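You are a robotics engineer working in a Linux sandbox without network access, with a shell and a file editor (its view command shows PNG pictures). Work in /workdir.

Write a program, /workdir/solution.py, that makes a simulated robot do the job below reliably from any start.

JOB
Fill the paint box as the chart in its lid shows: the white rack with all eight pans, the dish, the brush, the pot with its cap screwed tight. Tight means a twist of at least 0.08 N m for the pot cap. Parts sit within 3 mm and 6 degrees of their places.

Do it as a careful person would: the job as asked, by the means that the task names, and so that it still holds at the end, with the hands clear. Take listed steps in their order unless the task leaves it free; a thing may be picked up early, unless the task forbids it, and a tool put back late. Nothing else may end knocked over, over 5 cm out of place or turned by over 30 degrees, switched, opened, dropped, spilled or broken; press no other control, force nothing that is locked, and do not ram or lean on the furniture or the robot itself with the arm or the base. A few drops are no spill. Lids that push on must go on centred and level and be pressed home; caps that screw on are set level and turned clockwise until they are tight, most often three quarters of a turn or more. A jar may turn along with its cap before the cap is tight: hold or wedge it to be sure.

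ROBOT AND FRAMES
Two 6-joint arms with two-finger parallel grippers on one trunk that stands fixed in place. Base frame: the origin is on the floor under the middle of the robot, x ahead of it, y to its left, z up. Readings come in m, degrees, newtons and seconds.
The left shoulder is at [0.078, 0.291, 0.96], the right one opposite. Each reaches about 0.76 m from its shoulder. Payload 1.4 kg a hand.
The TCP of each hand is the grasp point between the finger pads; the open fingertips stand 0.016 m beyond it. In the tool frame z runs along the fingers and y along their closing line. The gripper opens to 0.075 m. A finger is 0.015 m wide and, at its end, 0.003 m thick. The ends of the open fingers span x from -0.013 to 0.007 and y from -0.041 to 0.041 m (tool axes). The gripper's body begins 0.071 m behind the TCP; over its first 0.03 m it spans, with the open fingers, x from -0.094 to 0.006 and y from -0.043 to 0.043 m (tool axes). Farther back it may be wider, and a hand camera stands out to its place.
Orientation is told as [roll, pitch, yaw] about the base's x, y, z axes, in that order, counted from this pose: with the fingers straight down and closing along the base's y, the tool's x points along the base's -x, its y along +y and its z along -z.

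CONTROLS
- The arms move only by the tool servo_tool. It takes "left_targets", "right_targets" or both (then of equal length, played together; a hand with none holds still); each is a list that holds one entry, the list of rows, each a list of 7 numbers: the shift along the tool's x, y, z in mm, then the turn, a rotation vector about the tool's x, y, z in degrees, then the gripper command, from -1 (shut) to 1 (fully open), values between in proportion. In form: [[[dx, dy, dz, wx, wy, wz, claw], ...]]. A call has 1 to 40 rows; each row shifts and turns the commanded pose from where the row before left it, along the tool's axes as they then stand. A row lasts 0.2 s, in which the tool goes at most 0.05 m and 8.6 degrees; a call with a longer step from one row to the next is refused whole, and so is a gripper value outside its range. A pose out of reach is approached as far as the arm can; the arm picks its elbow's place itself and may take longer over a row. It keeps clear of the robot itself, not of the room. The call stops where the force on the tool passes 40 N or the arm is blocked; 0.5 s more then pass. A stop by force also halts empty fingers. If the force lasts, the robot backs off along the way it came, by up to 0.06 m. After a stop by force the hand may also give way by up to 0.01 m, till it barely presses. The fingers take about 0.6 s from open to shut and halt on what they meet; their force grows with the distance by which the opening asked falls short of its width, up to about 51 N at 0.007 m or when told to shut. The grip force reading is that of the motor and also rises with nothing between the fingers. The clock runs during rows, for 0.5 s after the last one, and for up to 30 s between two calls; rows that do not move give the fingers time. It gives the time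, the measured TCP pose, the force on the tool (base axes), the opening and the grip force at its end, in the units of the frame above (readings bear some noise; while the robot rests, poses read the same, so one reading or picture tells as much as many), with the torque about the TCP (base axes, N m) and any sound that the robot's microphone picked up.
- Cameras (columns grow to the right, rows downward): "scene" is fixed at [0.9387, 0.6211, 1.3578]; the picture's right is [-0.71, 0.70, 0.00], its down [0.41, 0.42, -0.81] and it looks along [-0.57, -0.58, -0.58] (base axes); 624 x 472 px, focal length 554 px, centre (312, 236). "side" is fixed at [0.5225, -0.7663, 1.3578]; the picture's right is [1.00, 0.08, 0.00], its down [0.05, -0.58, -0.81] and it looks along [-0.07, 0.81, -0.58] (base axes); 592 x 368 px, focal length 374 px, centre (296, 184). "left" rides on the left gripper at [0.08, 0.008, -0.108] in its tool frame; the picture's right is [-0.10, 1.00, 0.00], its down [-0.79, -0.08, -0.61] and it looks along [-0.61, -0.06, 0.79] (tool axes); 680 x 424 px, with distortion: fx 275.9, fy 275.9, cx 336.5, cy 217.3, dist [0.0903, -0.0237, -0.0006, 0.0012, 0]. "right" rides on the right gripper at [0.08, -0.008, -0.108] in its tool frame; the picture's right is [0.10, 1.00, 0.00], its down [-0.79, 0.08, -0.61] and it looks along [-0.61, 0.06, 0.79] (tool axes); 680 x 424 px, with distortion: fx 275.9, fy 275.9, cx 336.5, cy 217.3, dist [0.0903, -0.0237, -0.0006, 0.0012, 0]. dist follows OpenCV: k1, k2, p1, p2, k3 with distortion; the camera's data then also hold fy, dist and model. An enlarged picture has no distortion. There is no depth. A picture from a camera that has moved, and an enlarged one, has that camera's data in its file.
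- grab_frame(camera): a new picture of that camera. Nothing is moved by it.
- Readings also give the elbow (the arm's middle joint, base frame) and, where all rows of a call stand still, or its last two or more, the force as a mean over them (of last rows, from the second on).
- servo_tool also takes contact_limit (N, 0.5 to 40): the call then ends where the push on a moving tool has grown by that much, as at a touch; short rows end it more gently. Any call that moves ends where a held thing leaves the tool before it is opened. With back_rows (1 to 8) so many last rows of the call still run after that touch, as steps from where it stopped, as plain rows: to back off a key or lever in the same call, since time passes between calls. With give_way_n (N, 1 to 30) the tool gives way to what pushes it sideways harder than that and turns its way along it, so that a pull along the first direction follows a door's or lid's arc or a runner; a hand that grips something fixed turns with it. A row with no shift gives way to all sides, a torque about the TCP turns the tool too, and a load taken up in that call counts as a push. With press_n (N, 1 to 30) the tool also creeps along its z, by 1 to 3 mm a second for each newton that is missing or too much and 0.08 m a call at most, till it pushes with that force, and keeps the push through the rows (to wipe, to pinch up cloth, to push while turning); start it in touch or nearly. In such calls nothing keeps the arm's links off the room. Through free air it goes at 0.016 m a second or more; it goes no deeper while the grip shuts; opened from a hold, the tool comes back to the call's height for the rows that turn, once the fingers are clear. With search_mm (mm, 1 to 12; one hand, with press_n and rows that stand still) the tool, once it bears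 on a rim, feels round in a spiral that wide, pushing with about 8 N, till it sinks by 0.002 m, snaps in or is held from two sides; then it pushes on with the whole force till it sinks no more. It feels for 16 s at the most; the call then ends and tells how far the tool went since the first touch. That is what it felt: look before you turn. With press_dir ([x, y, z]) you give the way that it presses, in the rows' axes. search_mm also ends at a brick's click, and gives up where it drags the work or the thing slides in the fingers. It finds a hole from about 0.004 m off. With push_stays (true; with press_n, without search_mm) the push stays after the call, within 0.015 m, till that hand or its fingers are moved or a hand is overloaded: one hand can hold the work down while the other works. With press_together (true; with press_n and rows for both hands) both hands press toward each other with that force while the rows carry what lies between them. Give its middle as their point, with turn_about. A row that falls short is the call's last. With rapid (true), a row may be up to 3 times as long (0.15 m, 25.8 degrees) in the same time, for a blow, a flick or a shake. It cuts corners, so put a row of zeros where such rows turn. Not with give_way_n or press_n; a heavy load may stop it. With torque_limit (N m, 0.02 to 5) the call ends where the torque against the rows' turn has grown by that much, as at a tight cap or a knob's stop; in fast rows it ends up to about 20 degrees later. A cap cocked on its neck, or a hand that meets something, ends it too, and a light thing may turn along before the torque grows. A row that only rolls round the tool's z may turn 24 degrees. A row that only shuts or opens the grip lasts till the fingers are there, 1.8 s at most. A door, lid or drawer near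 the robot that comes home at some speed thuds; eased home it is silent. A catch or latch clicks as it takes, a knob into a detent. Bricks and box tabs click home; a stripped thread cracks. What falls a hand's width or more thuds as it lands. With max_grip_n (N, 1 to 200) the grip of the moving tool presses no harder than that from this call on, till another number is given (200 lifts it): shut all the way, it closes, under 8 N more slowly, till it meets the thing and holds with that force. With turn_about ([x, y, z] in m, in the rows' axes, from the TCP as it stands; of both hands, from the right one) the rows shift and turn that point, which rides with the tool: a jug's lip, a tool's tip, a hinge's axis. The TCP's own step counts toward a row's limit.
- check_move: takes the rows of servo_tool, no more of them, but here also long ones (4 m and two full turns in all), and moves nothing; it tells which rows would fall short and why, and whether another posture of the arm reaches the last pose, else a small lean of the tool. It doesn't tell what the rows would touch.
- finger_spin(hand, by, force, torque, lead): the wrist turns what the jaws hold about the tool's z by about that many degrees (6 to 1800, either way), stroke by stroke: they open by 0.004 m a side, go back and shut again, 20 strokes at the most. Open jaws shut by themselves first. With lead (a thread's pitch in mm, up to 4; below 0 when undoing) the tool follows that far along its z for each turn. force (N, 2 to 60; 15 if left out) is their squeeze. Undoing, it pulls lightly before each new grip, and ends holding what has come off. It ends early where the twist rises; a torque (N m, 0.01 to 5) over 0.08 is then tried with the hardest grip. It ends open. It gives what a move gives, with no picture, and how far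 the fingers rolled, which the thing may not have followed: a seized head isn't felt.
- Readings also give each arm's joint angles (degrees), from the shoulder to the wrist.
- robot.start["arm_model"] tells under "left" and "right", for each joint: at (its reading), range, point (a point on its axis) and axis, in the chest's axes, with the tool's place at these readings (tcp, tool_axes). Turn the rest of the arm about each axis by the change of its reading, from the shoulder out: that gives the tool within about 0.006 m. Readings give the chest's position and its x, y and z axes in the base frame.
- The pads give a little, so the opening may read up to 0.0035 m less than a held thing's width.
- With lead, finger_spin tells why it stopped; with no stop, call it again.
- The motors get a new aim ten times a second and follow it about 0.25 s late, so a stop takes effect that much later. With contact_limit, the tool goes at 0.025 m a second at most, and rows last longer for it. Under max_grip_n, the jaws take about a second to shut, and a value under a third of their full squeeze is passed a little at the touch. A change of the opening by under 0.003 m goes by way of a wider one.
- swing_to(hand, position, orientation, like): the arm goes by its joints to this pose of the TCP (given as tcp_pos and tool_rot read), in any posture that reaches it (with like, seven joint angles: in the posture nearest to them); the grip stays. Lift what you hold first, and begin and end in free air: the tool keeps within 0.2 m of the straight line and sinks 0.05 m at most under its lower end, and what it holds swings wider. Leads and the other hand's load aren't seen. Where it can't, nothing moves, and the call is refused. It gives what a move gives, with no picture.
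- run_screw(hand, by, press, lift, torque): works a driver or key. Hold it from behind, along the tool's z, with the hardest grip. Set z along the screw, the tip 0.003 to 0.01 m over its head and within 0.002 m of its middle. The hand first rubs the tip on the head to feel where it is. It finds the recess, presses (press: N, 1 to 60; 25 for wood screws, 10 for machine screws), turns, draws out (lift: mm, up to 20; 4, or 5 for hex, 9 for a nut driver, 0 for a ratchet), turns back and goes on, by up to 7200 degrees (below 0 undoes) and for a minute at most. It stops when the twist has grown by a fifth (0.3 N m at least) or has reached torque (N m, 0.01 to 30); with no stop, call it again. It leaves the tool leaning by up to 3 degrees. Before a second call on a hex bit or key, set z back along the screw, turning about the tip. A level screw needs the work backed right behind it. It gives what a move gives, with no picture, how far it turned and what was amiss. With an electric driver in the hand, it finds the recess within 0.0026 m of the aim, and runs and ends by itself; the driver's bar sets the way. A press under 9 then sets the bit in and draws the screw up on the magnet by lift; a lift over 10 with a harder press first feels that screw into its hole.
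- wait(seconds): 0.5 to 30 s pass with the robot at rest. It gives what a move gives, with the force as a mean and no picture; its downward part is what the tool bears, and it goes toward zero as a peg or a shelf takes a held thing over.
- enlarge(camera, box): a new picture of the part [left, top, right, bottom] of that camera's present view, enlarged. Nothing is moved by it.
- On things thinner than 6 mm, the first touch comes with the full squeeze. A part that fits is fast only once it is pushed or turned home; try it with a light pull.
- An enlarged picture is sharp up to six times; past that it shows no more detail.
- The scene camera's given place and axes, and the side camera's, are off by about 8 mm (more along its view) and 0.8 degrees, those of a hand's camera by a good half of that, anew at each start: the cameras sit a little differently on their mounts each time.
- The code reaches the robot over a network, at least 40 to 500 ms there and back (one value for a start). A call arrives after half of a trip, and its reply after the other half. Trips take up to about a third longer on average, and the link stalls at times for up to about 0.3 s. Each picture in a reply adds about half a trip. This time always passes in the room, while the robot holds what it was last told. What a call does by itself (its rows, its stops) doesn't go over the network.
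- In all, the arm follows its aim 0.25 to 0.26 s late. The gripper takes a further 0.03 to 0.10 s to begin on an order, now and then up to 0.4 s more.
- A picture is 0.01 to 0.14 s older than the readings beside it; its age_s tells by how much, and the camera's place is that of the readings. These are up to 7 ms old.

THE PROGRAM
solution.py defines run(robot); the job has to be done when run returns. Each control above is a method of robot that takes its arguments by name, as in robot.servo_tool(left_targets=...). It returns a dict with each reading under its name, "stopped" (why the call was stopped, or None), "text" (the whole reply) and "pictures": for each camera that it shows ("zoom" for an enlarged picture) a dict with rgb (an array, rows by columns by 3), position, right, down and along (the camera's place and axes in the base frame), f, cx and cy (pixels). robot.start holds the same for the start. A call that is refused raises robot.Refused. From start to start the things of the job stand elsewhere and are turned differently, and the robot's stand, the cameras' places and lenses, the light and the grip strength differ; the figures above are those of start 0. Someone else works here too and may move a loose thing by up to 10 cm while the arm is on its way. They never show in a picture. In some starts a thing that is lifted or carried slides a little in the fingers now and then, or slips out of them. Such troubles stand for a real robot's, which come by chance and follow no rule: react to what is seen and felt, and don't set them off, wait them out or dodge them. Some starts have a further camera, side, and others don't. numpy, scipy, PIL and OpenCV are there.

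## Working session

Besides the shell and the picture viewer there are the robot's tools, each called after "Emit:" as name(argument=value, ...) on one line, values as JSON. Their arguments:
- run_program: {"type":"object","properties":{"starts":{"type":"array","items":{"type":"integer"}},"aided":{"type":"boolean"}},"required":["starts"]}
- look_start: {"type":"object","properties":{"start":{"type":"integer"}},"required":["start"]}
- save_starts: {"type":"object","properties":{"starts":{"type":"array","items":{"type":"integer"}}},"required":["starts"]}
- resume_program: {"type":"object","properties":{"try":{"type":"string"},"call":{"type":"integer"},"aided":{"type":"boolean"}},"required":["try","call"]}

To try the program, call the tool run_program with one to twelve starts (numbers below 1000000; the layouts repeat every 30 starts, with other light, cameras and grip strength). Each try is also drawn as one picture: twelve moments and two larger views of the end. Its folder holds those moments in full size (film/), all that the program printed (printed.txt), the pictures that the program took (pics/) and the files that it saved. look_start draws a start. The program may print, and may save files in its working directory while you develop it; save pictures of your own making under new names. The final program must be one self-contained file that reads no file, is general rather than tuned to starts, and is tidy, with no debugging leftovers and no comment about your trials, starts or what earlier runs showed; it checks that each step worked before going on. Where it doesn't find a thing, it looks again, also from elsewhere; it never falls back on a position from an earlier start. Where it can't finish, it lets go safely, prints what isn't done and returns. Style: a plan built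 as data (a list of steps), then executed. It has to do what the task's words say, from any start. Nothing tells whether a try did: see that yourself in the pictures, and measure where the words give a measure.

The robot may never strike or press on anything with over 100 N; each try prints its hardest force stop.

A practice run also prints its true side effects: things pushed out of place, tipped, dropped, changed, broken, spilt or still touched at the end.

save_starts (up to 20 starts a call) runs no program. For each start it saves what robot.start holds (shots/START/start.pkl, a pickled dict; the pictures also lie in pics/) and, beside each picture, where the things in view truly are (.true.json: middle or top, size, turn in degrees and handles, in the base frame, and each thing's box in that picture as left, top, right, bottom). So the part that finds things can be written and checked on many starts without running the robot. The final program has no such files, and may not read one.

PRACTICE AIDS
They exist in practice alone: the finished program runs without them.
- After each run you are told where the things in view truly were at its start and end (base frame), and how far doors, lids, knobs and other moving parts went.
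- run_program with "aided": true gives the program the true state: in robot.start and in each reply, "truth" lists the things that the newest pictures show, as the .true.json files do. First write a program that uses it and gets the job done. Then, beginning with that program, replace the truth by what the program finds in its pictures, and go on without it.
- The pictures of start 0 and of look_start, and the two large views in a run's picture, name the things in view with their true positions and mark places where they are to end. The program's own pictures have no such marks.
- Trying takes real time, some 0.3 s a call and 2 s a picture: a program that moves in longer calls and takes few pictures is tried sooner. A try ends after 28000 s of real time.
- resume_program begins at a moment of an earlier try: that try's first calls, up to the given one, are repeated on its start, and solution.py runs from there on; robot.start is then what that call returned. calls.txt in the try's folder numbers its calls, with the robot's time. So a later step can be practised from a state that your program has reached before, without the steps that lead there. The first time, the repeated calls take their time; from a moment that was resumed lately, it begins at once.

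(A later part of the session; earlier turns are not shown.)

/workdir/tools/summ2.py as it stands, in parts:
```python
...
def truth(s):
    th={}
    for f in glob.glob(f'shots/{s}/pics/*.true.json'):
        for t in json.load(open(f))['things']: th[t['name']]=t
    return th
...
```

View /workdir/view/a.png

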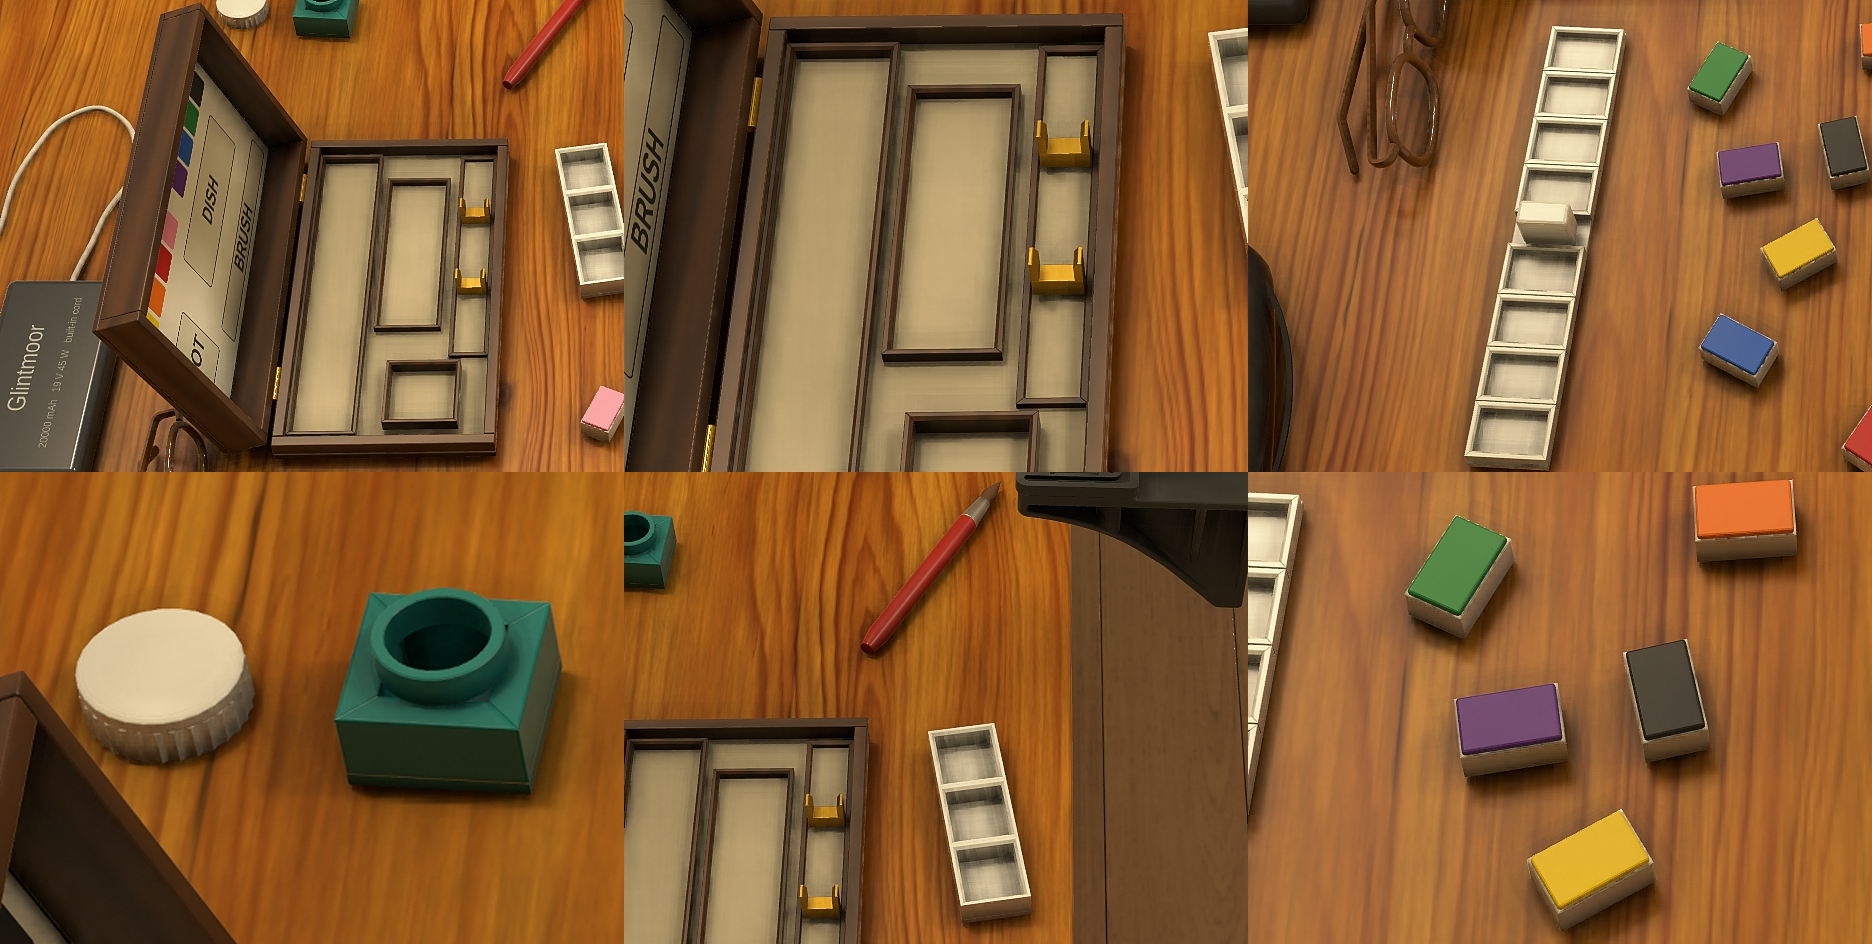

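View /workdir/view/b.png

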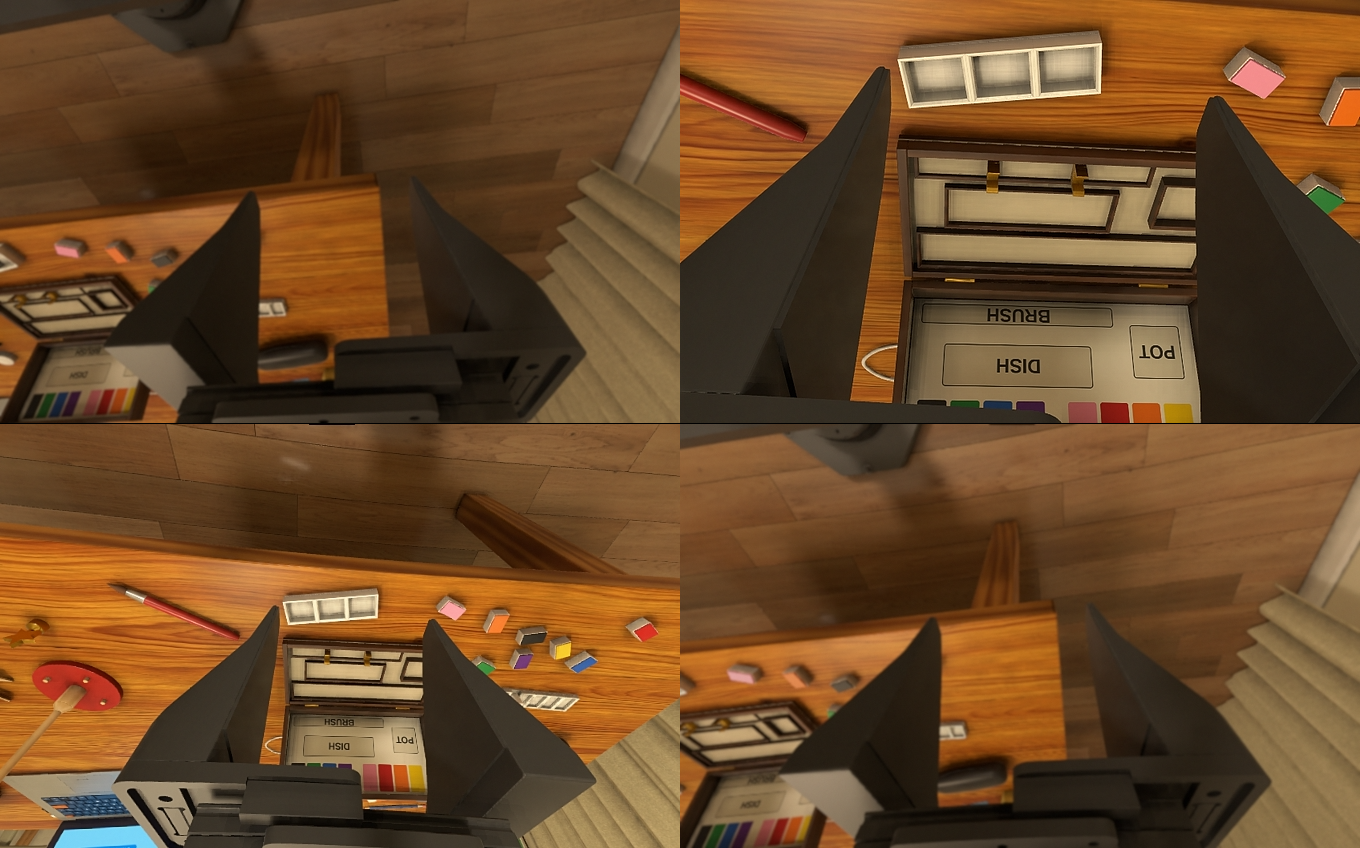

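View /workdir/runs/002_start3/film.png

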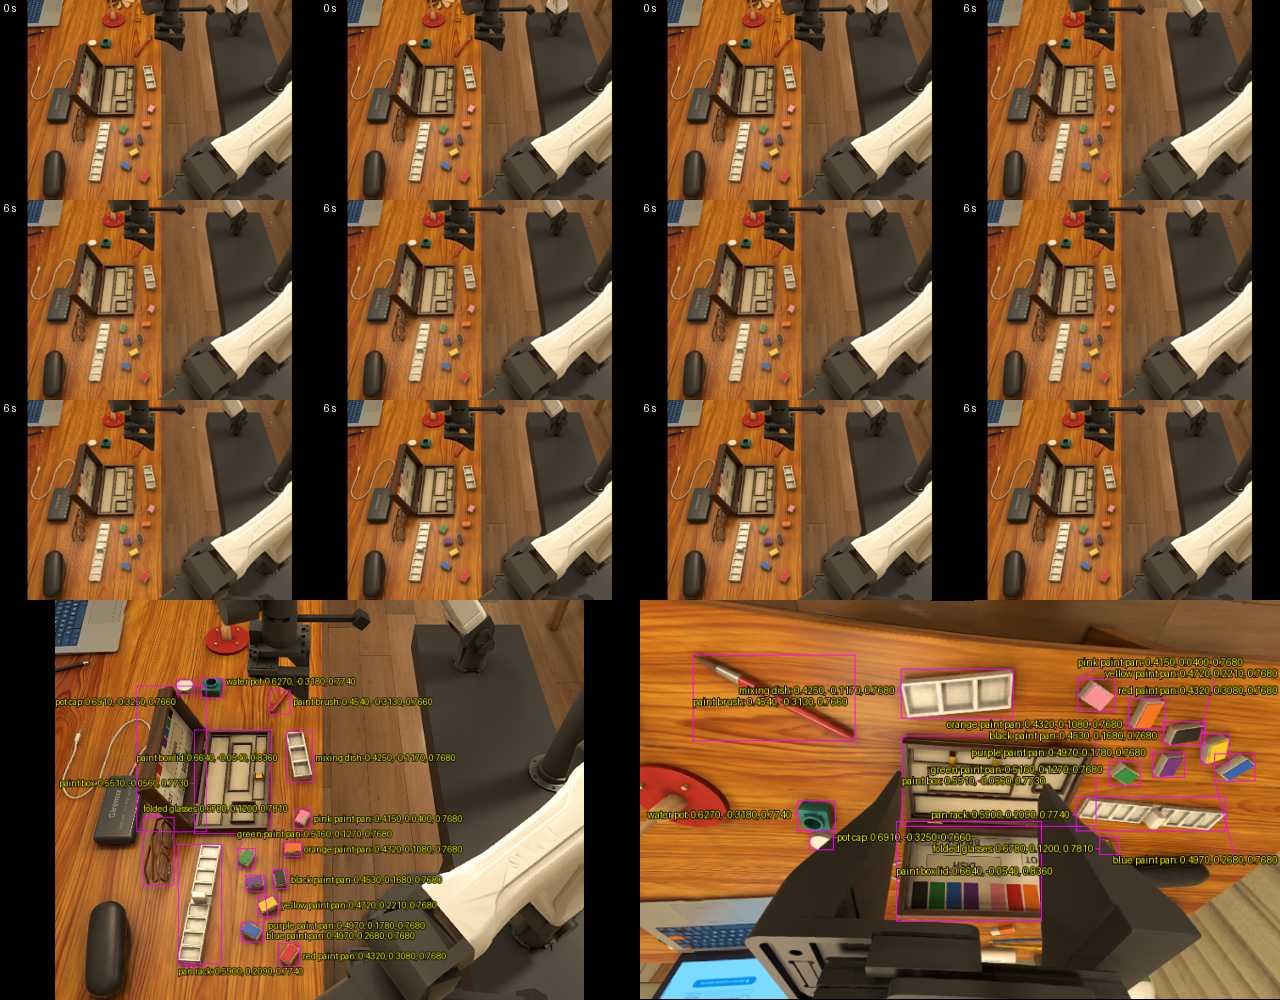

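```bash
cd /workdir; cat > tools/k1.py <<'E'
import pickle,numpy as np
from scipy.spatial.transform import Rotation as Rot
np.set_printoptions(precision=4,suppress=True,linewidth=160)
def poe(m,q):
    T=np.eye(4);pts=[];axs=[]
    for i in range(7):
        a=np.array(m['axis'][i]);p=np.array(m['point'][i])
        pts.append(T[:3,:3]@p+T[:3,3]);axs.append(T[:3,:3]@a)
        if np.linalg.norm(a)<.5: continue
        R=Rot.from_rotvec(a/np.linalg.norm(a)*np.radians(q[i]-m['at'][i])).as_matrix()
        M=np.eye(4);M[:3,:3]=R;M[:3,3]=p-R@p;T=T@M
    E=np.eye(4);E[:3,:3]=np.array(m['tool_axes']).T;E[:3,3]=m['tcp']
    return T@E,np.array(pts),np.array(axs)
for s in range(5):
  d=pickle.load(open(f'shots/{s}/start.pkl','rb'))
  for h in ('left','right'):
    m=d['arm_model'][h]
    T,p,a=poe(m,[0,0,0,90,0,90,0])
    print(s,h,p[[1,3,4,5,6]].ravel(),T[:3,3])
    if s==0: print(a,T[:3,:3])
    R0=np.diag([-1.,1,-1]);R=Rot.from_euler('xyz',d[h+'_tool_rot'],degrees=True).as_matrix()@R0
    c=d['pictures'][h]
    print('    dtcp',np.array(d[h+'_tcp_pos'])-np.array(m['tcp'])-d['chest position'],np.degrees(Rot.from_matrix(R@np.array(m['tool_axes'])).as_rotvec()), 'cam',R.T@(c['position']-d[h+'_tcp_pos']),R.T@c['right'],R.T@c['along'])
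E
python3 tools/k1.py
```

```text
0 left [ 0.0799  0.3    -0.      0.08    0.3     0.264   0.325   0.2999  0.324   0.3989  0.3     0.3635  0.4343  0.3     0.324 ] [0.5653 0.3    0.28  ]
[[ 0.      0.     -1.    ]
 [ 0.0001  1.      0.    ]
 [ 0.      0.      0.    ]
 [ 0.0001  1.     -0.    ]
 [ 0.0001  1.     -0.    ]
 [-0.      0.0001  1.    ]
 [-1.     -0.      0.    ]] [[ 0.      0.0001  1.    ]
 [ 0.0001  1.      0.    ]
 [-1.      0.     -0.    ]]
    dtcp [0.     0.0001 0.0001] [ 0.0478 -0.047  -0.052 ] cam [ 0.0795  0.0083 -0.1081] [-0.0964  0.9953  0.0013] [-0.6079 -0.0599  0.7917]
0 right [ 0.08   -0.3    -0.      0.08   -0.3     0.264   0.325  -0.3     0.3241  0.399  -0.3     0.3636  0.4343 -0.3     0.324 ] [ 0.5653 -0.3     0.28  ]
[[ 0.      0.      1.    ]
 [-0.0001  1.      0.    ]
 [ 0.      0.      0.    ]
 [-0.0001  1.     -0.    ]
 [-0.0001  1.     -0.    ]
 [ 0.      0.0001 -1.    ]
 [ 1.      0.0001 -0.    ]] [[ 0.     -0.0001  1.    ]
 [ 0.      1.      0.0001]
 [-1.      0.0001 -0.    ]]
    dtcp [ 0.0002 -0.0001  0.0001] [ 0.0296 -0.0346 -0.0622] cam [ 0.0796 -0.0079 -0.1078] [0.0984 0.9952 0.0008] [-0.6084  0.0595  0.7914]
1 left [ 0.08    0.2999 -0.      0.08    0.3     0.264   0.325   0.3     0.324   0.399   0.3     0.3635  0.4343  0.3     0.324 ] [0.5652 0.3    0.28  ]
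    dtcp [ 0.0002 -0.0002  0.    ] [ 0.0282 -0.0238 -0.0366] cam [ 0.0798  0.0089 -0.1084] [-0.0969  0.9953 -0.0003] [-0.6088 -0.0591  0.7911]
1 right [ 0.08   -0.3     0.      0.08   -0.3     0.264   0.325  -0.2999  0.324   0.399  -0.3     0.3636  0.4343 -0.3     0.3241] [ 0.5653 -0.3     0.2801]
    dtcp [-0.0003  0.0001  0.    ] [ 0.0357  0.0447 -0.0496] cam [ 0.0789 -0.0079 -0.1081] [ 0.0981  0.9951 -0.0001] [-0.6097  0.0601  0.7903]
2 left [0.08   0.3    0.     0.08   0.2999 0.264  0.3251 0.2999 0.324  0.399  0.3    0.3635 0.4344 0.3    0.3239] [0.5653 0.3    0.2799]
    dtcp [ 0.0001 -0.0001  0.    ] [0.0347 0.0308 0.0076] cam [ 0.0796  0.0085 -0.1082] [-0.0978  0.9952  0.0003] [-0.6082 -0.0599  0.7915]
2 right [ 0.08   -0.3     0.      0.08   -0.3     0.264   0.325  -0.3     0.324   0.3991 -0.2999  0.3635  0.4344 -0.3     0.324 ] [ 0.5654 -0.3     0.28  ]
    dtcp [-0.0001 -0.0001 -0.0002] [ 0.0362 -0.0337 -0.0407] cam [ 0.0792 -0.0082 -0.1079] [ 0.0979  0.9952 -0.0001] [-0.6077  0.0598  0.7919]
3 left [0.0801 0.3    0.     0.08   0.3    0.264  0.325  0.2999 0.324  0.3991 0.3    0.3635 0.4343 0.3    0.324 ] [0.5654 0.3    0.28  ]
    dtcp [ 0.0002 -0.0002  0.0002] [-0.021  -0.0102  0.0184] cam [ 0.0792  0.0071 -0.1081] [-0.0987  0.9951  0.0007] [-0.6097 -0.0609  0.7903]
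3 right [ 0.08   -0.2999  0.      0.08   -0.2999  0.264   0.325  -0.3     0.324   0.3989 -0.3     0.3636  0.4343 -0.3001  0.3241] [ 0.5653 -0.3     0.28  ]
    dtcp [ 0.     -0.0003  0.0001] [-0.0136 -0.0154 -0.0579] cam [ 0.0803 -0.0084 -0.1079] [0.0976 0.9952 0.0007] [-0.6097  0.0592  0.7904]
4 left [0.08   0.2999 0.     0.08   0.3    0.264  0.325  0.3    0.324  0.3991 0.3    0.3636 0.4343 0.3    0.3241] [0.5653 0.3    0.2801]
    dtcp [-0.0001 -0.0001  0.    ] [ 0.0022 -0.0341  0.0214] cam [ 0.0792  0.0072 -0.1085] [-0.0984  0.9952 -0.0012] [-0.6094 -0.0593  0.7907]
4 right [ 0.08   -0.3     0.      0.08   -0.3     0.264   0.325  -0.3     0.3241  0.399  -0.3     0.3636  0.4343 -0.3     0.3241] [ 0.5653 -0.3     0.2801]
    dtcp [-0.0001  0.      0.    ] [ 0.0207  0.0354 -0.043 ] cam [ 0.0802 -0.0085 -0.1077] [ 0.0972  0.9953 -0.0004] [-0.6104  0.0599  0.7898]
```

```bash
cd /workdir; mkdir -p dev; cat > dev/kin.py <<'E'
import numpy as np
from scipy.spatial.transform import Rotation
np.set_printoptions(precision=4,suppress=True,linewidth=170)
DOWN=np.diag([-1.,1,-1])
SIDE={'left':1,'right':-1}
LIM=np.radians([[-148,173],[-88,118],[2,175],[-88,88],[2,178],[-118,118]])
def rv(v): return Rotation.from_rotvec(v).as_matrix()
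def lg(R): return Rotation.from_matrix(R).as_rotvec()
def Rx(a): c,s=np.cos(a),np.sin(a); return np.array([[1,0,0],[0,c,-s],[0,s,c]])
def Ry(a): c,s=np.cos(a),np.sin(a); return np.array([[c,0,s],[0,1,0],[-s,0,c]])
def Rz(a): c,s=np.cos(a),np.sin(a); return np.array([[c,-s,0],[s,c,0],[0,0,1]])
def pose(R=None,p=(0,0,0)):
    T=np.eye(4)
    if R is not None: T[:3,:3]=R
    T[:3,3]=p
    return T
def inv(T): return pose(T[:3,:3].T,-T[:3,:3].T@T[:3,3])
def read_pose(r,h): return pose(Rotation.from_euler('xyz',r[h+'_tool_rot'],degrees=True).as_matrix()@DOWN,r[h+'_tcp_pos'])
def read_q(r,h): return np.radians(np.delete(r[h+'_joint angles'],2))
def chain(h,q):
    s=SIDE[h]
    F=[pose(Rz(-s*q[0]),(0.06,0.3*s,0.96))]
    F.append(F[-1]@pose(Ry(q[1]),(0.02,0,0)))
    F.append(F[-1]@pose(Ry(q[2]-np.pi/2),(0,0,0.264)))
    F.append(F[-1]@pose(Ry(q[3]),(0.245,0,0.06)))
    F.append(F[-1]@pose(Rz(s*(q[4]-np.pi/2)),(0.074,0,0)))
    F.append(F[-1]@pose(Rx(-s*q[5])))
    F.append(F[-1]@pose(Ry(np.pi/2),(0.1663,0,-0.044)))
    return F
def fk(h,q): return chain(h,q)[-1]
def ik(h,T):
    s=SIDE[h]
    R=T[:3,:3]@Ry(-np.pi/2)
    c=T[:3,3]-R@[0.1663,0,-0.044]-[0.06,0.3*s,0.96]
    az=np.arctan2(c[1],c[0])
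    R=Rz(-az)@R
    x=R[:,0]
    yaw=np.arcsin(np.clip(x[1],-1,1)); pitch=np.arctan2(-x[2],x[0])
    M=Rz(-yaw)@Ry(-pitch)@R
    roll=np.arctan2(M[2,1],M[1,1])
    u=np.hypot(c[0],c[1])-0.02-0.074*np.cos(pitch); w=c[2]+0.074*np.sin(pitch)
    l1,l2,b=0.264,np.hypot(.245,.06),np.arctan2(.245,.06)
    ce=(u*u+w*w-l1*l1-l2*l2)/(2*l1*l2)
    if abs(ce)>1: return None
    e=np.arccos(ce)
    q2=np.arctan2(u,w)-np.arctan2(l2*np.sin(e),l1+l2*np.cos(e))
    q3=e-b+np.pi/2
    return np.array([-s*az,q2,q3,pitch-q2-q3+np.pi/2,np.pi/2+s*yaw,-s*roll])
def margin(q): return -1 if q is None else np.degrees(min((q-LIM[:,0]).min(),(LIM[:,1]-q).min()))
def tool(p,az=0,lean=0,side=0):
    return pose(Rz(np.radians(az))@Ry(-np.radians(lean))@Rx(np.radians(side))@DOWN,p)
if __name__=='__main__':
    import pickle
    for s in range(6):
        d=pickle.load(open(f'/workdir/shots/{s}/start.pkl','rb'))
        for h in SIDE:
            T=read_pose(d,h);q=read_q(d,h);E=inv(T)@fk(h,q)
            print(h,E[:3,3]*1e3,np.degrees(lg(E[:3,:3])),np.degrees(ik(h,T)-q))
    for az in (0,45,90,110):
      print('az',az,[ (lean,round(max([x for x in np.arange(.3,.9,.005) if margin(ik('right',tool((x,-.3,.775),az,lean)))>2] or [0]),3)) for lean in (0,10,20,30,40,50)])
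    for side in (-10,-20,-30,-40,-50,-60):
      print('side',side,[ (az,round(max([x for x in np.arange(.3,.9,.005) if margin(ik('right',tool((x,-.3,.775),az,0,side)))>2] or [0]),3)) for az in (90,110)])
E
python3 dev/kin.py
```

```text
left [0.2453 0.1092 0.0485] [0.0421 0.0681 0.0003] [ 0.0343  0.0199 -0.0456 -0.0163  0.0679  0.0345]
right [0.1958 0.3705 0.0425] [-0.0093  0.0478 -0.1017] [-0.0651 -0.0485  0.0459 -0.0327  0.0319  0.0371]
left [ 0.392   0.3234 -0.0675] [ 0.0461  0.0679 -0.0996] [ 0.1089 -0.0408  0.0498 -0.089   0.0075  0.008 ]
right [-0.395   0.12    0.1468] [ 0.0828 -0.0449 -0.1008] [-0.0606 -0.0772  0.0709  0.0276 -0.0924  0.04  ]
left [ 0.1189 -0.0301 -0.2758] [ 0.037  -0.0728 -0.0026] [ 0.0378  0.0754 -0.006  -0.0164  0.0624  0.0364]
right [ 0.0334  0.0893 -0.2298] [0.0525 0.0246 0.0021] [-0.0415 -0.0401  0.0957 -0.0904 -0.0452 -0.0432]
left [ 0.4493 -0.1871  0.3711] [ 0.0753  0.0793 -0.0005] [ 0.0305  0.0034 -0.1013 -0.0092  0.0188  0.0277]
right [ 0.1478  0.0456 -0.2192] [-0.0061  0.0135 -0.1023] [-0.0242  0.0062  0.0399 -0.0543  0.012   0.0783]
left [-0.1035  0.1783 -0.2614] [ 0.0381 -0.0192 -0.001 ] [ 0.0588 -0.0027  0.0656 -0.0386  0.0336  0.0576]
right [ 0.1627 -0.1068 -0.3362] [ 0.0203 -0.0448 -0.1029] [-0.0354  0.0354  0.0351 -0.0543 -0.047   0.0673]
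left [0.0213 0.2621 0.0976] [-0.0112 -0.0436 -0.0006] [ 0.0529  0.0161 -0.0319  0.0597  0.0112  0.0525]
right [-0.2877  0.0695  0.0837] [0.0002 0.0016 0.0016] [-0.0448 -0.0409  0.0252  0.0142 -0.0015 -0.0464]
az 0 [(0, np.float64(0.545)), (10, np.float64(0.59)), (20, np.float64(0.63)), (30, np.float64(0.675)), (40, np.float64(0.715)), (50, np.float64(0.75))]
az 45 [(0, np.float64(0.56)), (10, np.float64(0.59)), (20, np.float64(0.62)), (30, np.float64(0.65)), (40, np.float64(0.675)), (50, np.float64(0.705))]
az 90 [(0, np.float64(0.59)), (10, np.float64(0.59)), (20, np.float64(0.59)), (30, np.float64(0.585)), (40, np.float64(0.58)), (50, np.float64(0.565))]
az 110 [(0, np.float64(0.605)), (10, np.float64(0.59)), (20, np.float64(0.575)), (30, 0), (40, 0), (50, 0)]
side -10 [(90, np.float64(0.63)), (110, np.float64(0.645))]
side -20 [(90, np.float64(0.675)), (110, np.float64(0.685))]
side -30 [(90, np.float64(0.71)), (110, np.float64(0.72))]
side -40 [(90, np.float64(0.745)), (110, np.float64(0.755))]
side -50 [(90, np.float64(0.775)), (110, np.float64(0.785))]
side -60 [(90, np.float64(0.795)), (110, np.float64(0.805))]
```

```bash
cd /workdir; cat > dev/h.py <<'E'
import sys,pickle,time
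from kin import *
class Dev:
    def __init__(s,robot):
        s.robot=robot; s.r=robot.start; s.log=[]; s.pics=[]
        s.cmd={h:read_pose(s.r,h) for h in SIDE}; s.claw={h:1. for h in SIDE}
        s.truth={t['name']:t for t in robot.start.get('truth',[])}
    def call(s,name,**k):
        r=getattr(s.robot,name)(**k)
        if 'left_tcp_pos' in r: s.r=r
        for t in r.get('truth',[]): s.truth[t['name']]=t
        s.log.append((name,k,{a:b for a,b in r.items() if a not in('pictures','text')},{h:c.copy() for h,c in s.cmd.items()}))
        return r
    def rows(s,A,B,claw,step=.03,ang=6):
        D=inv(A)@B; w=lg(D[:3,:3])
        n=max(1,int(np.ceil(max(np.linalg.norm(D[:3,3])/step,np.degrees(np.linalg.norm(w))/ang))))
        out=[];P=A
        for i in range(1,n+1):
            Q=A@pose(rv(w*i/n),D[:3,3]*i/n);d=inv(P)@Q;P=Q
            out.append([*map(float,d[:3,3]*1e3),*map(float,np.degrees(lg(d[:3,:3]))),float(claw)])
        return out
    def go(s,h,Ts,claw=None,step=.03,ang=6,still=0,**k):
        if claw is not None: s.claw[h]=claw
        if not isinstance(Ts,list): Ts=[Ts]
        rows=[];A=s.cmd[h]
        for T in Ts: rows+=s.rows(A,T,s.claw[h],step,ang);A=T
        rows+=[[0,0,0,0,0,0,float(s.claw[h])]]*still
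        s.cmd[h]=A.copy()
        for i in range(0,len(rows),40):
            r=s.call('servo_tool',**{h+'_targets':[rows[i:i+40]]},**k)
            if r['stopped']: print('STOP',r['stopped']);break
        return r
    def now(s,h): return read_pose(s.r,h)
    def err(s,h,T=None):
        T=s.cmd[h] if T is None else T;N=s.now(h)
        return np.r_[(N[:3,3]-T[:3,3])*1e3,np.degrees(lg(N[:3,:3]@T[:3,:3].T))]
    def show(s,h,tag='',T=None):
        print(tag,'t',s.r['clock'],'err',s.err(h,T).round(1),'q',np.delete(s.r[h+'_joint angles'],2),'F',s.r[h+'_wrist_force'],'w',s.r[h+'_width'],s.r[h+'_grip_force'])
    def pic(s,cam,box=None,tag=''):
        r=s.call('grab_frame',camera=cam) if box is None else s.call('enlarge',camera=cam,box=[int(b) for b in box])
        p=dict(list(r['pictures'].values())[0]);p.update(cam=cam,tag=tag,box=box,read={k:v for k,v in s.r.items() if k not in('pictures','text','truth','arm_model')},truth=dict(s.truth),cmd={h:c.copy() for h,c in s.cmd.items()})
        s.pics.append(p);return p
    def save(s):
        pickle.dump((s.log,s.pics),open('log.pkl','wb'))
E
cat > solution.py <<'E'
import sys; sys.path.insert(0,'/workdir/dev')
from h import *
def run(robot):
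    d=Dev(robot);h='right';t0=time.time()
    T=tool((.50,-.08,.86),0,10)
    d.go(h,T);d.show(h,'go');d.pic(h)
    for i in range(2): d.go(h,T,still=2);d.show(h,'zero')
    d.call('wait',seconds=3);d.show(h,'wait');d.pic(h)
    T0=T.copy()
    for ax in range(3):
        for st in [1,1,1,1,1,1,-1,-1,-1,-1,-1,-1,-1,-1,-1,-1,1,1,1,1]:
            T=T.copy();T[ax,3]+=st*1e-3
            d.go(h,T);d.show(h,f'ax{ax} {((T-T0)[:3,3]*1e3).round(1)}',T0)
            d.pic(h,tag=f'ax{ax}')
    print(time.time()-t0)
    d.save()
E
```

```text
(no output)
```

Emit:
run_program(starts=[3], aided=true)

```text
start 3: the program ran to its end; ended at 78 s after 126 calls; force stops 0; side effects: none; picture: runs/003_start3/film.png
truly, at the start (base frame, m): paint box middle [0.551, -0.056, 0.773], turned -89.0 degrees; pan rack middle [0.59, 0.209, 0.774], turned -93.0 degrees; yellow paint pan middle [0.472, 0.221, 0.768], turned -59.0 degrees; orange paint pan middle [0.432, 0.108, 0.768], turned -85.0 degrees; red paint pan middle [0.432, 0.308, 0.768], turned 147.0 degrees; pink paint pan middle [0.415, 0.04, 0.768], turned 156.0 degrees; purple paint pan middle [0.497, 0.178, 0.768], turned -80.0 degrees; blue paint pan middle [0.497, 0.268, 0.768], turned 62.0 degrees; green paint pan middle [0.516, 0.127, 0.768], turned -26.0 degrees; black paint pan middle [0.453, 0.168, 0.768], turned 14.0 degrees; mixing dish middle [0.425, -0.117, 0.768], turned -80.0 degrees; water pot middle [0.627, -0.318, 0.774], turned -4.0 degrees; paint brush middle [0.454, -0.313, 0.766], turned -118.0 degrees; pot cap middle [0.691, -0.325, 0.766], turned -81.0 degrees; paint box lid middle [0.664, -0.054, 0.836], turned to 110.0 degrees (shut 0.0, open 110.0)
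truly, at the end (base frame, m): paint box middle [0.551, -0.056, 0.773], turned -89.0 degrees; pan rack middle [0.59, 0.209, 0.774], turned -93.0 degrees; yellow paint pan middle [0.472, 0.221, 0.768], turned -59.0 degrees; orange paint pan middle [0.432, 0.108, 0.768], turned -85.0 degrees; red paint pan middle [0.432, 0.308, 0.768], turned 147.0 degrees; pink paint pan middle [0.415, 0.04, 0.768], turned 156.0 degrees; purple paint pan middle [0.497, 0.178, 0.768], turned -80.0 degrees; blue paint pan middle [0.497, 0.268, 0.768], turned 62.0 degrees; green paint pan middle [0.516, 0.127, 0.768], turned -26.0 degrees; black paint pan middle [0.453, 0.168, 0.768], turned 14.0 degrees; mixing dish middle [0.425, -0.117, 0.768], turned -80.0 degrees; water pot middle [0.627, -0.318, 0.774], turned -4.0 degrees; paint brush middle [0.454, -0.313, 0.766], turned -118.0 degrees; pot cap middle [0.691, -0.325, 0.766], turned -81.0 degrees; paint box lid middle [0.664, -0.054, 0.836], turned to 110.0 degrees (shut 0.0, open 110.0); folded glasses middle [0.678, 0.12, 0.781], turned -86.0 degrees
truly, parts that move: paint box lid turns from 0 (shut) to 110 (open) degrees: 110 at the start, 110 to 110 on the way, 110 at the end
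 -2.7  0.2  0.5 -0.1] q [25.9 57.1 47.  67.2 93.9 25.6] F [-3.3, -1.6, -2.0] w 0.0752 0.1
ax2 [0. 0. 2.] t 56.8 err [-1.8  1.7 -2.7  0.2  0.5  0. ] q [25.9 57.1 47.  67.2 93.9 25.6] F [-4.5, -2.8, -1.6] w 0.0752 0.0
ax2 [0. 0. 3.] t 58.0 err [-1.4  0.9 -2.4  0.3  0.5 -0. ] q [25.8 57.1 46.9 67.3 93.9 25.6] F [-1.2, -0.7, -0.8] w 0.0752 0.2
ax2 [0. 0. 4.] t 59.1 err [-0.5  1.5 -0.3  0.3  0.3 -0. ] q [25.9 57.2 46.4 67.6 93.9 25.6] F [-2.0, -0.8, -0.5] w 0.0752 0.1
ax2 [0. 0. 5.] t 60.2 err [-1.   1.6  0.5  0.3  0.4  0.1] q [25.9 57.2 46.1 67.9 93.9 25.6] F [-2.3, -0.9, -1.0] w 0.0752 0.1
ax2 [0. 0. 6.] t 61.4 err [-1.   0.8  1.3  0.2  0.5 -0.1] q [25.8 57.2 45.9 68.2 93.9 25.6] F [-6.4, -3.5, -1.3] w 0.0752 0.1
ax2 [0. 0. 5.] t 62.5 err [-0.9  1.6  1.7  0.3  0.4  0.1] q [25.9 57.2 45.8 68.2 93.9 25.6] F [-3.1, -1.1, -0.6] w 0.0752 0.0
ax2 [0. 0. 4.] t 63.6 err [-0.8  1.6  1.5  0.3  0.4 -0. ] q [25.9 57.2 45.8 68.2 93.9 25.6] F [-3.2, -1.2, -0.6] w 0.0752 0.0
ax2 [0. 0. 3.] t 64.8 err [-0.7  1.2  1.7  0.3  0.4 -0. ] q [25.8 57.2 45.9 68.1 93.9 25.6] F [-0.6, -0.7, -0.3] w 0.0752 0.0
ax2 [0. 0. 2.] t 65.9 err [-0.9  1.5  1.8  0.3  0.3 -0. ] q [25.9 57.1 46.  68.1 93.9 25.6] F [2.4, 0.9, 1.4] w 0.0752 0.0
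ax2 [0. 0. 1.] t 67.0 err [-0.9  1.5  1.6  0.3  0.4 -0. ] q [25.9 57.2 45.9 68.1 93.9 25.6] F [-0.3, 0.0, -0.7] w 0.0752 0.0
ax2 [0. 0. 0.] t 68.2 err [-1.3  1.6  0.4  0.3  0.4  0.1] q [25.9 57.1 46.4 67.8 93.9 25.6] F [1.9, 1.2, 0.8] w 0.0752 0.1
ax2 [ 0.  0. -1.] t 69.3 err [-1.8  1.4 -0.8  0.2  0.5  0. ] q [25.9 57.  46.7 67.6 93.9 25.6] F [1.8, 0.8, 0.5] w 0.0752 0.1
ax2 [ 0.  0. -2.] t 70.4 err [-1.5  1.4 -1.1  0.3  0.4  0.1] q [25.9 57.  46.8 67.4 93.9 25.6] F [2.7, 0.8, 0.3] w 0.0752 0.0
ax2 [ 0.  0. -3.] t 71.6 err [-2.4  1.3 -3.6  0.2  0.5  0. ] q [25.9 57.  47.5 66.9 94.  25.6] F [2.9, 1.6, 1.1] w 0.0752 0.0
ax2 [ 0.  0. -4.] t 72.7 err [-2.1  1.2 -3.7  0.2  0.5  0. ] q [25.9 57.  47.5 66.9 94.  25.6] F [2.4, 1.6, 0.7] w 0.0752 0.1
ax2 [ 0.  0. -3.] t 73.8 err [-2.   1.1 -3.7  0.2  0.5  0. ] q [25.9 57.  47.4 66.9 94.  25.6] F [0.7, 0.0, 0.9] w 0.0752 0.2
ax2 [ 0.  0. -2.] t 75.0 err [-1.9  1.  -3.7  0.2  0.5  0. ] q [25.9 57.  47.4 66.9 94.  25.6] F [-0.6, -0.3, 0.6] w 0.0752 0.0
ax2 [ 0.  0. -1.] t 76.1 err [-1.9  1.  -3.6  0.2  0.5  0. ] q [25.9 57.  47.4 66.9 94.  25.6] F [-1.8, -1.1, -0.6] w 0.0752 0.0
ax2 [0. 0. 0.] t 77.2 err [-1.4  0.4 -3.8  0.2  0.5 -0.1] q [25.8 57.  47.4 66.9 94.  25.6] F [-5.2, -1.4, -0.8] w 0.0752 0.1
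95.82452845573425
```

```bash
cd /workdir; cat $(ls -d runs/* | tail -1)/printed.txt
```

```text
go t 2.2 err [-4.4  1.9  4.2  0.5  0.3 -0.1] q [26.  55.9 47.8 67.5 93.8 25.9] F [-8.0, -2.6, -1.4] w 0.0752 0.1
zero t 3.8 err [-4.3  1.9  4.4  0.5  0.3 -0.2] q [26.  55.8 47.8 67.4 93.8 26. ] F [-4.9, -2.1, -1.3] w 0.0752 0.0
zero t 5.0 err [-4.2  1.9  4.4  0.5  0.3 -0.2] q [26.  55.8 47.8 67.4 93.8 26. ] F [-4.7, -2.2, -0.2] w 0.0752 0.1
wait t 8.7 err [-3.9  1.8  4.4  0.5  0.3 -0.2] q [26.  55.9 47.7 67.4 93.8 25.9] F [-4.3, -1.7, -0.3] w 0.0752 0.0
ax0 [1. 0. 0.] t 9.8 err [-1.7  2.8  4.2  0.7 -0.  -0.2] q [26.  56.3 46.9 67.5 93.8 25.9] F [-4.5, -1.6, -0.1] w 0.0752 0.2
ax0 [2. 0. 0.] t 11.0 err [ 0.6  3.7  3.7  0.8 -0.2 -0.2] q [26.  56.8 46.1 67.6 93.8 25.9] F [-5.8, -3.1, 0.2] w 0.0752 0.1
ax0 [3. 0. 0.] t 12.1 err [ 1.9  4.2  3.3  0.8 -0.4 -0.2] q [26.  57.2 45.5 67.7 93.8 25.9] F [-5.7, -2.4, -1.3] w 0.0752 0.1
ax0 [4. 0. 0.] t 13.3 err [ 3.   4.2  4.   0.9 -0.5 -0.1] q [25.9 57.3 45.  67.8 93.8 25.8] F [-4.5, -2.7, -1.0] w 0.0752 0.1
ax0 [5. 0. 0.] t 14.4 err [ 4.   4.5  3.8  0.9 -0.5 -0.1] q [25.9 57.7 44.4 68.  93.8 25.7] F [-6.0, -2.2, -0.8] w 0.0752 0.0
ax0 [6. 0. 0.] t 15.6 err [ 5.6  5.   4.8  0.9 -0.6 -0.1] q [25.9 58.2 43.3 68.6 93.8 25.7] F [-5.6, -1.3, -0.8] w 0.0752 0.1
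ax0 [5. 0. 0.] t 16.7 err [ 5.4  4.7  4.6  0.9 -0.6 -0.1] q [25.9 58.1 43.6 68.5 93.8 25.7] F [-2.6, -1.3, 1.1] w 0.0752 0.1
ax0 [4. 0. 0.] t 17.8 err [ 3.5  3.9  3.2  0.7 -0.3 -0.1] q [25.9 57.9 44.1 68.4 93.8 25.7] F [6.1, 2.7, 1.0] w 0.0752 0.0
ax0 [3. 0. 0.] t 18.9 err [ 0.5  2.6 -0.8  0.4  0.4 -0.1] q [25.9 57.8 45.2 68.2 93.8 25.7] F [5.3, 2.0, 1.6] w 0.0752 0.0
ax0 [2. 0. 0.] t 20.1 err [-0.7  2.8 -1.5  0.3  0.6 -0. ] q [26.  57.8 45.5 68.1 93.9 25.7] F [7.4, 4.1, 0.5] w 0.0752 0.1
ax0 [1. 0. 0.] t 21.2 err [-1.2  1.7 -2.9  0.2  0.8 -0.1] q [25.9 57.8 45.8 68.  93.8 25.7] F [2.6, 1.6, 0.6] w 0.0752 0.1
ax0 [0. 0. 0.] t 22.4 err [-3.6  1.3 -6.4  0.   1.2  0. ] q [25.9 57.5 47.1 67.4 93.8 25.7] F [8.7, 5.1, 0.8] w 0.0752 0.1
ax0 [-1.  0.  0.] t 23.6 err [-4.1  0.2 -8.1 -0.1  1.3 -0.1] q [25.9 57.5 47.6 67.1 93.8 25.7] F [0.7, 0.2, 0.0] w 0.0752 0.1
ax0 [-2.  0.  0.] t 24.7 err [-5.1  1.6 -7.9 -0.   1.3  0.1] q [26.1 57.3 47.8 67.  93.9 25.7] F [8.0, 4.0, 0.3] w 0.0752 0.1
ax0 [-3.  0.  0.] t 25.9 err [-5.4  0.2 -8.6 -0.1  1.4 -0. ] q [25.9 57.2 48.2 66.8 93.9 25.7] F [4.5, 2.7, 0.3] w 0.0752 0.0
ax0 [-4.  0.  0.] t 27.1 err [-6.7  0.3 -9.1 -0.1  1.5  0.1] q [26.  56.8 49.  66.5 93.9 25.7] F [5.3, 2.4, 0.1] w 0.0752 0.1
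ax0 [-3.  0.  0.] t 28.2 err [-6.5  0.1 -9.3 -0.2  1.5 -0. ] q [26.  56.9 48.9 66.6 93.9 25.7] F [0.5, 0.9, -1.4] w 0.0752 0.0
ax0 [-2.  0.  0.] t 29.3 err [-6.2 -0.1 -9.2 -0.1  1.5 -0. ] q [26.  57.  48.8 66.6 93.9 25.7] F [-2.7, -0.3, -1.7] w 0.0752 0.1
ax0 [-1.  0.  0.] t 30.5 err [-3.3  1.  -6.   0.2  0.8 -0.1] q [25.9 57.1 47.9 66.7 93.9 25.7] F [-6.4, -2.9, -1.6] w 0.0752 0.1
ax0 [0. 0. 0.] t 31.6 err [-0.2  2.2 -1.3  0.5  0.2 -0. ] q [25.9 57.2 46.6 67.2 93.9 25.7] F [-4.3, -1.4, -0.7] w 0.0752 0.1
ax1 [0. 1. 0.] t 32.7 err [-0.7  3.2 -1.2  0.5  0.2 -0. ] q [26.  57.1 46.6 67.2 93.9 25.7] F [-0.8, 0.4, -1.1] w 0.0752 0.1
ax1 [0. 2. 0.] t 33.9 err [-0.7  3.4 -1.2  0.5  0.2  0.1] q [26.  57.1 46.6 67.2 93.9 25.7] F [-2.7, -1.2, -1.7] w 0.0752 0.2
ax1 [0. 3. 0.] t 35.0 err [-0.1  4.2  0.   0.6 -0.   0.1] q [26.1 57.2 46.3 67.3 93.9 25.7] F [-4.3, -2.0, -0.1] w 0.0752 0.2
ax1 [0. 4. 0.] t 36.1 err [-0.2  4.5  0.   0.6 -0.   0.1] q [26.1 57.2 46.3 67.3 93.9 25.7] F [-3.3, -1.7, -0.7] w 0.0752 0.0
ax1 [0. 5. 0.] t 37.2 err [ 0.3  5.3  1.7  0.6 -0.1  0.1] q [26.2 57.2 45.8 67.6 93.9 25.8] F [-2.7, -1.6, -1.3] w 0.0752 0.0
ax1 [0. 6. 0.] t 38.4 err [ 1.3  6.   3.6  0.7 -0.4  0.1] q [26.2 57.3 45.2 67.8 93.9 25.8] F [-4.4, -3.4, -0.6] w 0.0752 0.1
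ax1 [0. 5. 0.] t 39.5 err [ 1.4  5.8  3.7  0.8 -0.4  0.1] q [26.2 57.3 45.3 67.8 93.9 25.7] F [-2.4, -1.2, 0.6] w 0.0752 0.1
ax1 [0. 4. 0.] t 40.7 err [ 2.2  4.6  3.8  0.8 -0.4  0. ] q [26.  57.2 45.3 67.7 93.9 25.7] F [4.5, 1.9, 0.7] w 0.0752 0.1
ax1 [0. 3. 0.] t 41.8 err [ 1.5  5.4  3.5  0.7 -0.4  0.1] q [26.1 57.2 45.4 67.7 93.9 25.7] F [1.3, 0.1, 0.3] w 0.0752 0.1
ax1 [0. 2. 0.] t 42.9 err [ 1.4  5.1  3.4  0.7 -0.4  0.1] q [26.1 57.2 45.5 67.7 93.9 25.7] F [5.1, 3.2, 1.8] w 0.0752 0.0
ax1 [0. 1. 0.] t 44.0 err [ 0.3  3.7  1.7  0.6 -0.   0. ] q [26.  57.2 45.9 67.6 93.9 25.7] F [1.7, 1.9, 0.5] w 0.0752 0.0
ax1 [0. 0. 0.] t 45.2 err [-1.6  1.5 -0.7  0.3  0.5 -0. ] q [25.9 57.1 46.7 67.6 93.9 25.7] F [4.1, 1.8, 0.4] w 0.0752 0.0
ax1 [ 0. -1.  0.] t 46.3 err [-1.7  1.6 -0.9  0.3  0.5 -0. ] q [25.9 57.1 46.7 67.6 93.9 25.7] F [2.0, 2.4, 0.3] w 0.0752 0.0
ax1 [ 0. -2.  0.] t 47.6 err [-2.1  1.1 -1.8  0.2  0.6 -0.1] q [25.9 57.1 46.9 67.5 93.9 25.7] F [2.4, 1.3, 0.1] w 0.0752 0.1
ax1 [ 0. -3.  0.] t 48.7 err [-3.7  0.  -4.3  0.1  0.9 -0.1] q [25.9 57.  47.6 67.2 93.9 25.7] F [4.2, 2.0, -0.6] w 0.0752 0.0
ax1 [ 0. -4.  0.] t 49.8 err [-3.5 -0.7 -5.1  0.   1.  -0.1] q [25.8 57.  47.8 67.  93.9 25.6] F [3.6, 2.3, 1.3] w 0.0752 0.0
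ax1 [ 0. -3.  0.] t 50.9 err [-3.4 -0.6 -5.2  0.   1.  -0.1] q [25.8 57.  47.8 67.1 93.9 25.6] F [1.1, -0.1, -0.2] w 0.0752 0.2
ax1 [ 0. -2.  0.] t 52.1 err [-3.4 -0.4 -5.1  0.   1.  -0.1] q [25.8 57.1 47.7 67.1 93.9 25.6] F [-0.4, -0.2, 0.0] w 0.0752 0.0
ax1 [ 0. -1.  0.] t 53.2 err [-2.4  0.4 -4.1  0.1  0.7 -0.1] q [25.8 57.1 47.3 67.2 93.9 25.6] F [-3.0, -0.1, -0.8] w 0.0752 0.0
ax1 [0. 0. 0.] t 54.3 err [-2.3  0.9 -3.8  0.2  0.7  0. ] q [25.9 57.1 47.2 67.2 93.9 25.6] F [-2.6, -2.0, -1.0] w 0.0752 0.0
ax2 [0. 0. 1.] t 55.5 err [-1.3  0.9 -2.7  0.2  0.5 -0.1] q [25.9 57.1 47.  67.2 93.9 25.6] F [-3.3, -1.6, -2.0] w 0.0752 0.1
ax2 [0. 0. 2.] t 56.8 err [-1.8  1.7 -2.7  0.2  0.5  0. ] q [25.9 57.1 47.  67.2 93.9 25.6] F [-4.5, -2.8, -1.6] w 0.0752 0.0
ax2 [0. 0. 3.] t 58.0 err [-1.4  0.9 -2.4  0.3  0.5 -0. ] q [25.8 57.1 46.9 67.3 93.9 25.6] F [-1.2, -0.7, -0.8] w 0.0752 0.2
ax2 [0. 0. 4.] t 59.1 err [-0.5  1.5 -0.3  0.3  0.3 -0. ] q [25.9 57.2 46.4 67.6 93.9 25.6] F [-2.0, -0.8, -0.5] w 0.0752 0.1
ax2 [0. 0. 5.] t 60.2 err [-1.   1.6  0.5  0.3  0.4  0.1] q [25.9 57.2 46.1 67.9 93.9 25.6] F [-2.3, -0.9, -1.0] w 0.0752 0.1
ax2 [0. 0. 6.] t 61.4 err [-1.   0.8  1.3  0.2  0.5 -0.1] q [25.8 57.2 45.9 68.2 93.9 25.6] F [-6.4, -3.5, -1.3] w 0.0752 0.1
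ax2 [0. 0. 5.] t 62.5 err [-0.9  1.6  1.7  0.3  0.4  0.1] q [25.9 57.2 45.8 68.2 93.9 25.6] F [-3.1, -1.1, -0.6] w 0.0752 0.0
ax2 [0. 0. 4.] t 63.6 err [-0.8  1.6  1.5  0.3  0.4 -0. ] q [25.9 57.2 45.8 68.2 93.9 25.6] F [-3.2, -1.2, -0.6] w 0.0752 0.0
ax2 [0. 0. 3.] t 64.8 err [-0.7  1.2  1.7  0.3  0.4 -0. ] q [25.8 57.2 45.9 68.1 93.9 25.6] F [-0.6, -0.7, -0.3] w 0.0752 0.0
ax2 [0. 0. 2.] t 65.9 err [-0.9  1.5  1.8  0.3  0.3 -0. ] q [25.9 57.1 46.  68.1 93.9 25.6] F [2.4, 0.9, 1.4] w 0.0752 0.0
ax2 [0. 0. 1.] t 67.0 err [-0.9  1.5  1.6  0.3  0.4 -0. ] q [25.9 57.2 45.9 68.1 93.9 25.6] F [-0.3, 0.0, -0.7] w 0.0752 0.0
ax2 [0. 0. 0.] t 68.2 err [-1.3  1.6  0.4  0.3  0.4  0.1] q [25.9 57.1 46.4 67.8 93.9 25.6] F [1.9, 1.2, 0.8] w 0.0752 0.1
ax2 [ 0.  0. -1.] t 69.3 err [-1.8  1.4 -0.8  0.2  0.5  0. ] q [25.9 57.  46.7 67.6 93.9 25.6] F [1.8, 0.8, 0.5] w 0.0752 0.1
ax2 [ 0.  0. -2.] t 70.4 err [-1.5  1.4 -1.1  0.3  0.4  0.1] q [25.9 57.  46.8 67.4 93.9 25.6] F [2.7, 0.8, 0.3] w 0.0752 0.0
ax2 [ 0.  0. -3.] t 71.6 err [-2.4  1.3 -3.6  0.2  0.5  0. ] q [25.9 57.  47.5 66.9 94.  25.6] F [2.9, 1.6, 1.1] w 0.0752 0.0
ax2 [ 0.  0. -4.] t 72.7 err [-2.1  1.2 -3.7  0.2  0.5  0. ] q [25.9 57.  47.5 66.9 94.  25.6] F [2.4, 1.6, 0.7] w 0.0752 0.1
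ax2 [ 0.  0. -3.] t 73.8 err [-2.   1.1 -3.7  0.2  0.5  0. ] q [25.9 57.  47.4 66.9 94.  25.6] F [0.7, 0.0, 0.9] w 0.0752 0.2
ax2 [ 0.  0. -2.] t 75.0 err [-1.9  1.  -3.7  0.2  0.5  0. ] q [25.9 57.  47.4 66.9 94.  25.6] F [-0.6, -0.3, 0.6] w 0.0752 0.0
ax2 [ 0.  0. -1.] t 76.1 err [-1.9  1.  -3.6  0.2  0.5  0. ] q [25.9 57.  47.4 66.9 94.  25.6] F [-1.8, -1.1, -0.6] w 0.0752 0.0
ax2 [0. 0. 0.] t 77.2 err [-1.4  0.4 -3.8  0.2  0.5 -0.1] q [25.8 57.  47.4 66.9 94.  25.6] F [-5.2, -1.4, -0.8] w 0.0752 0.1
95.82452845573425
```

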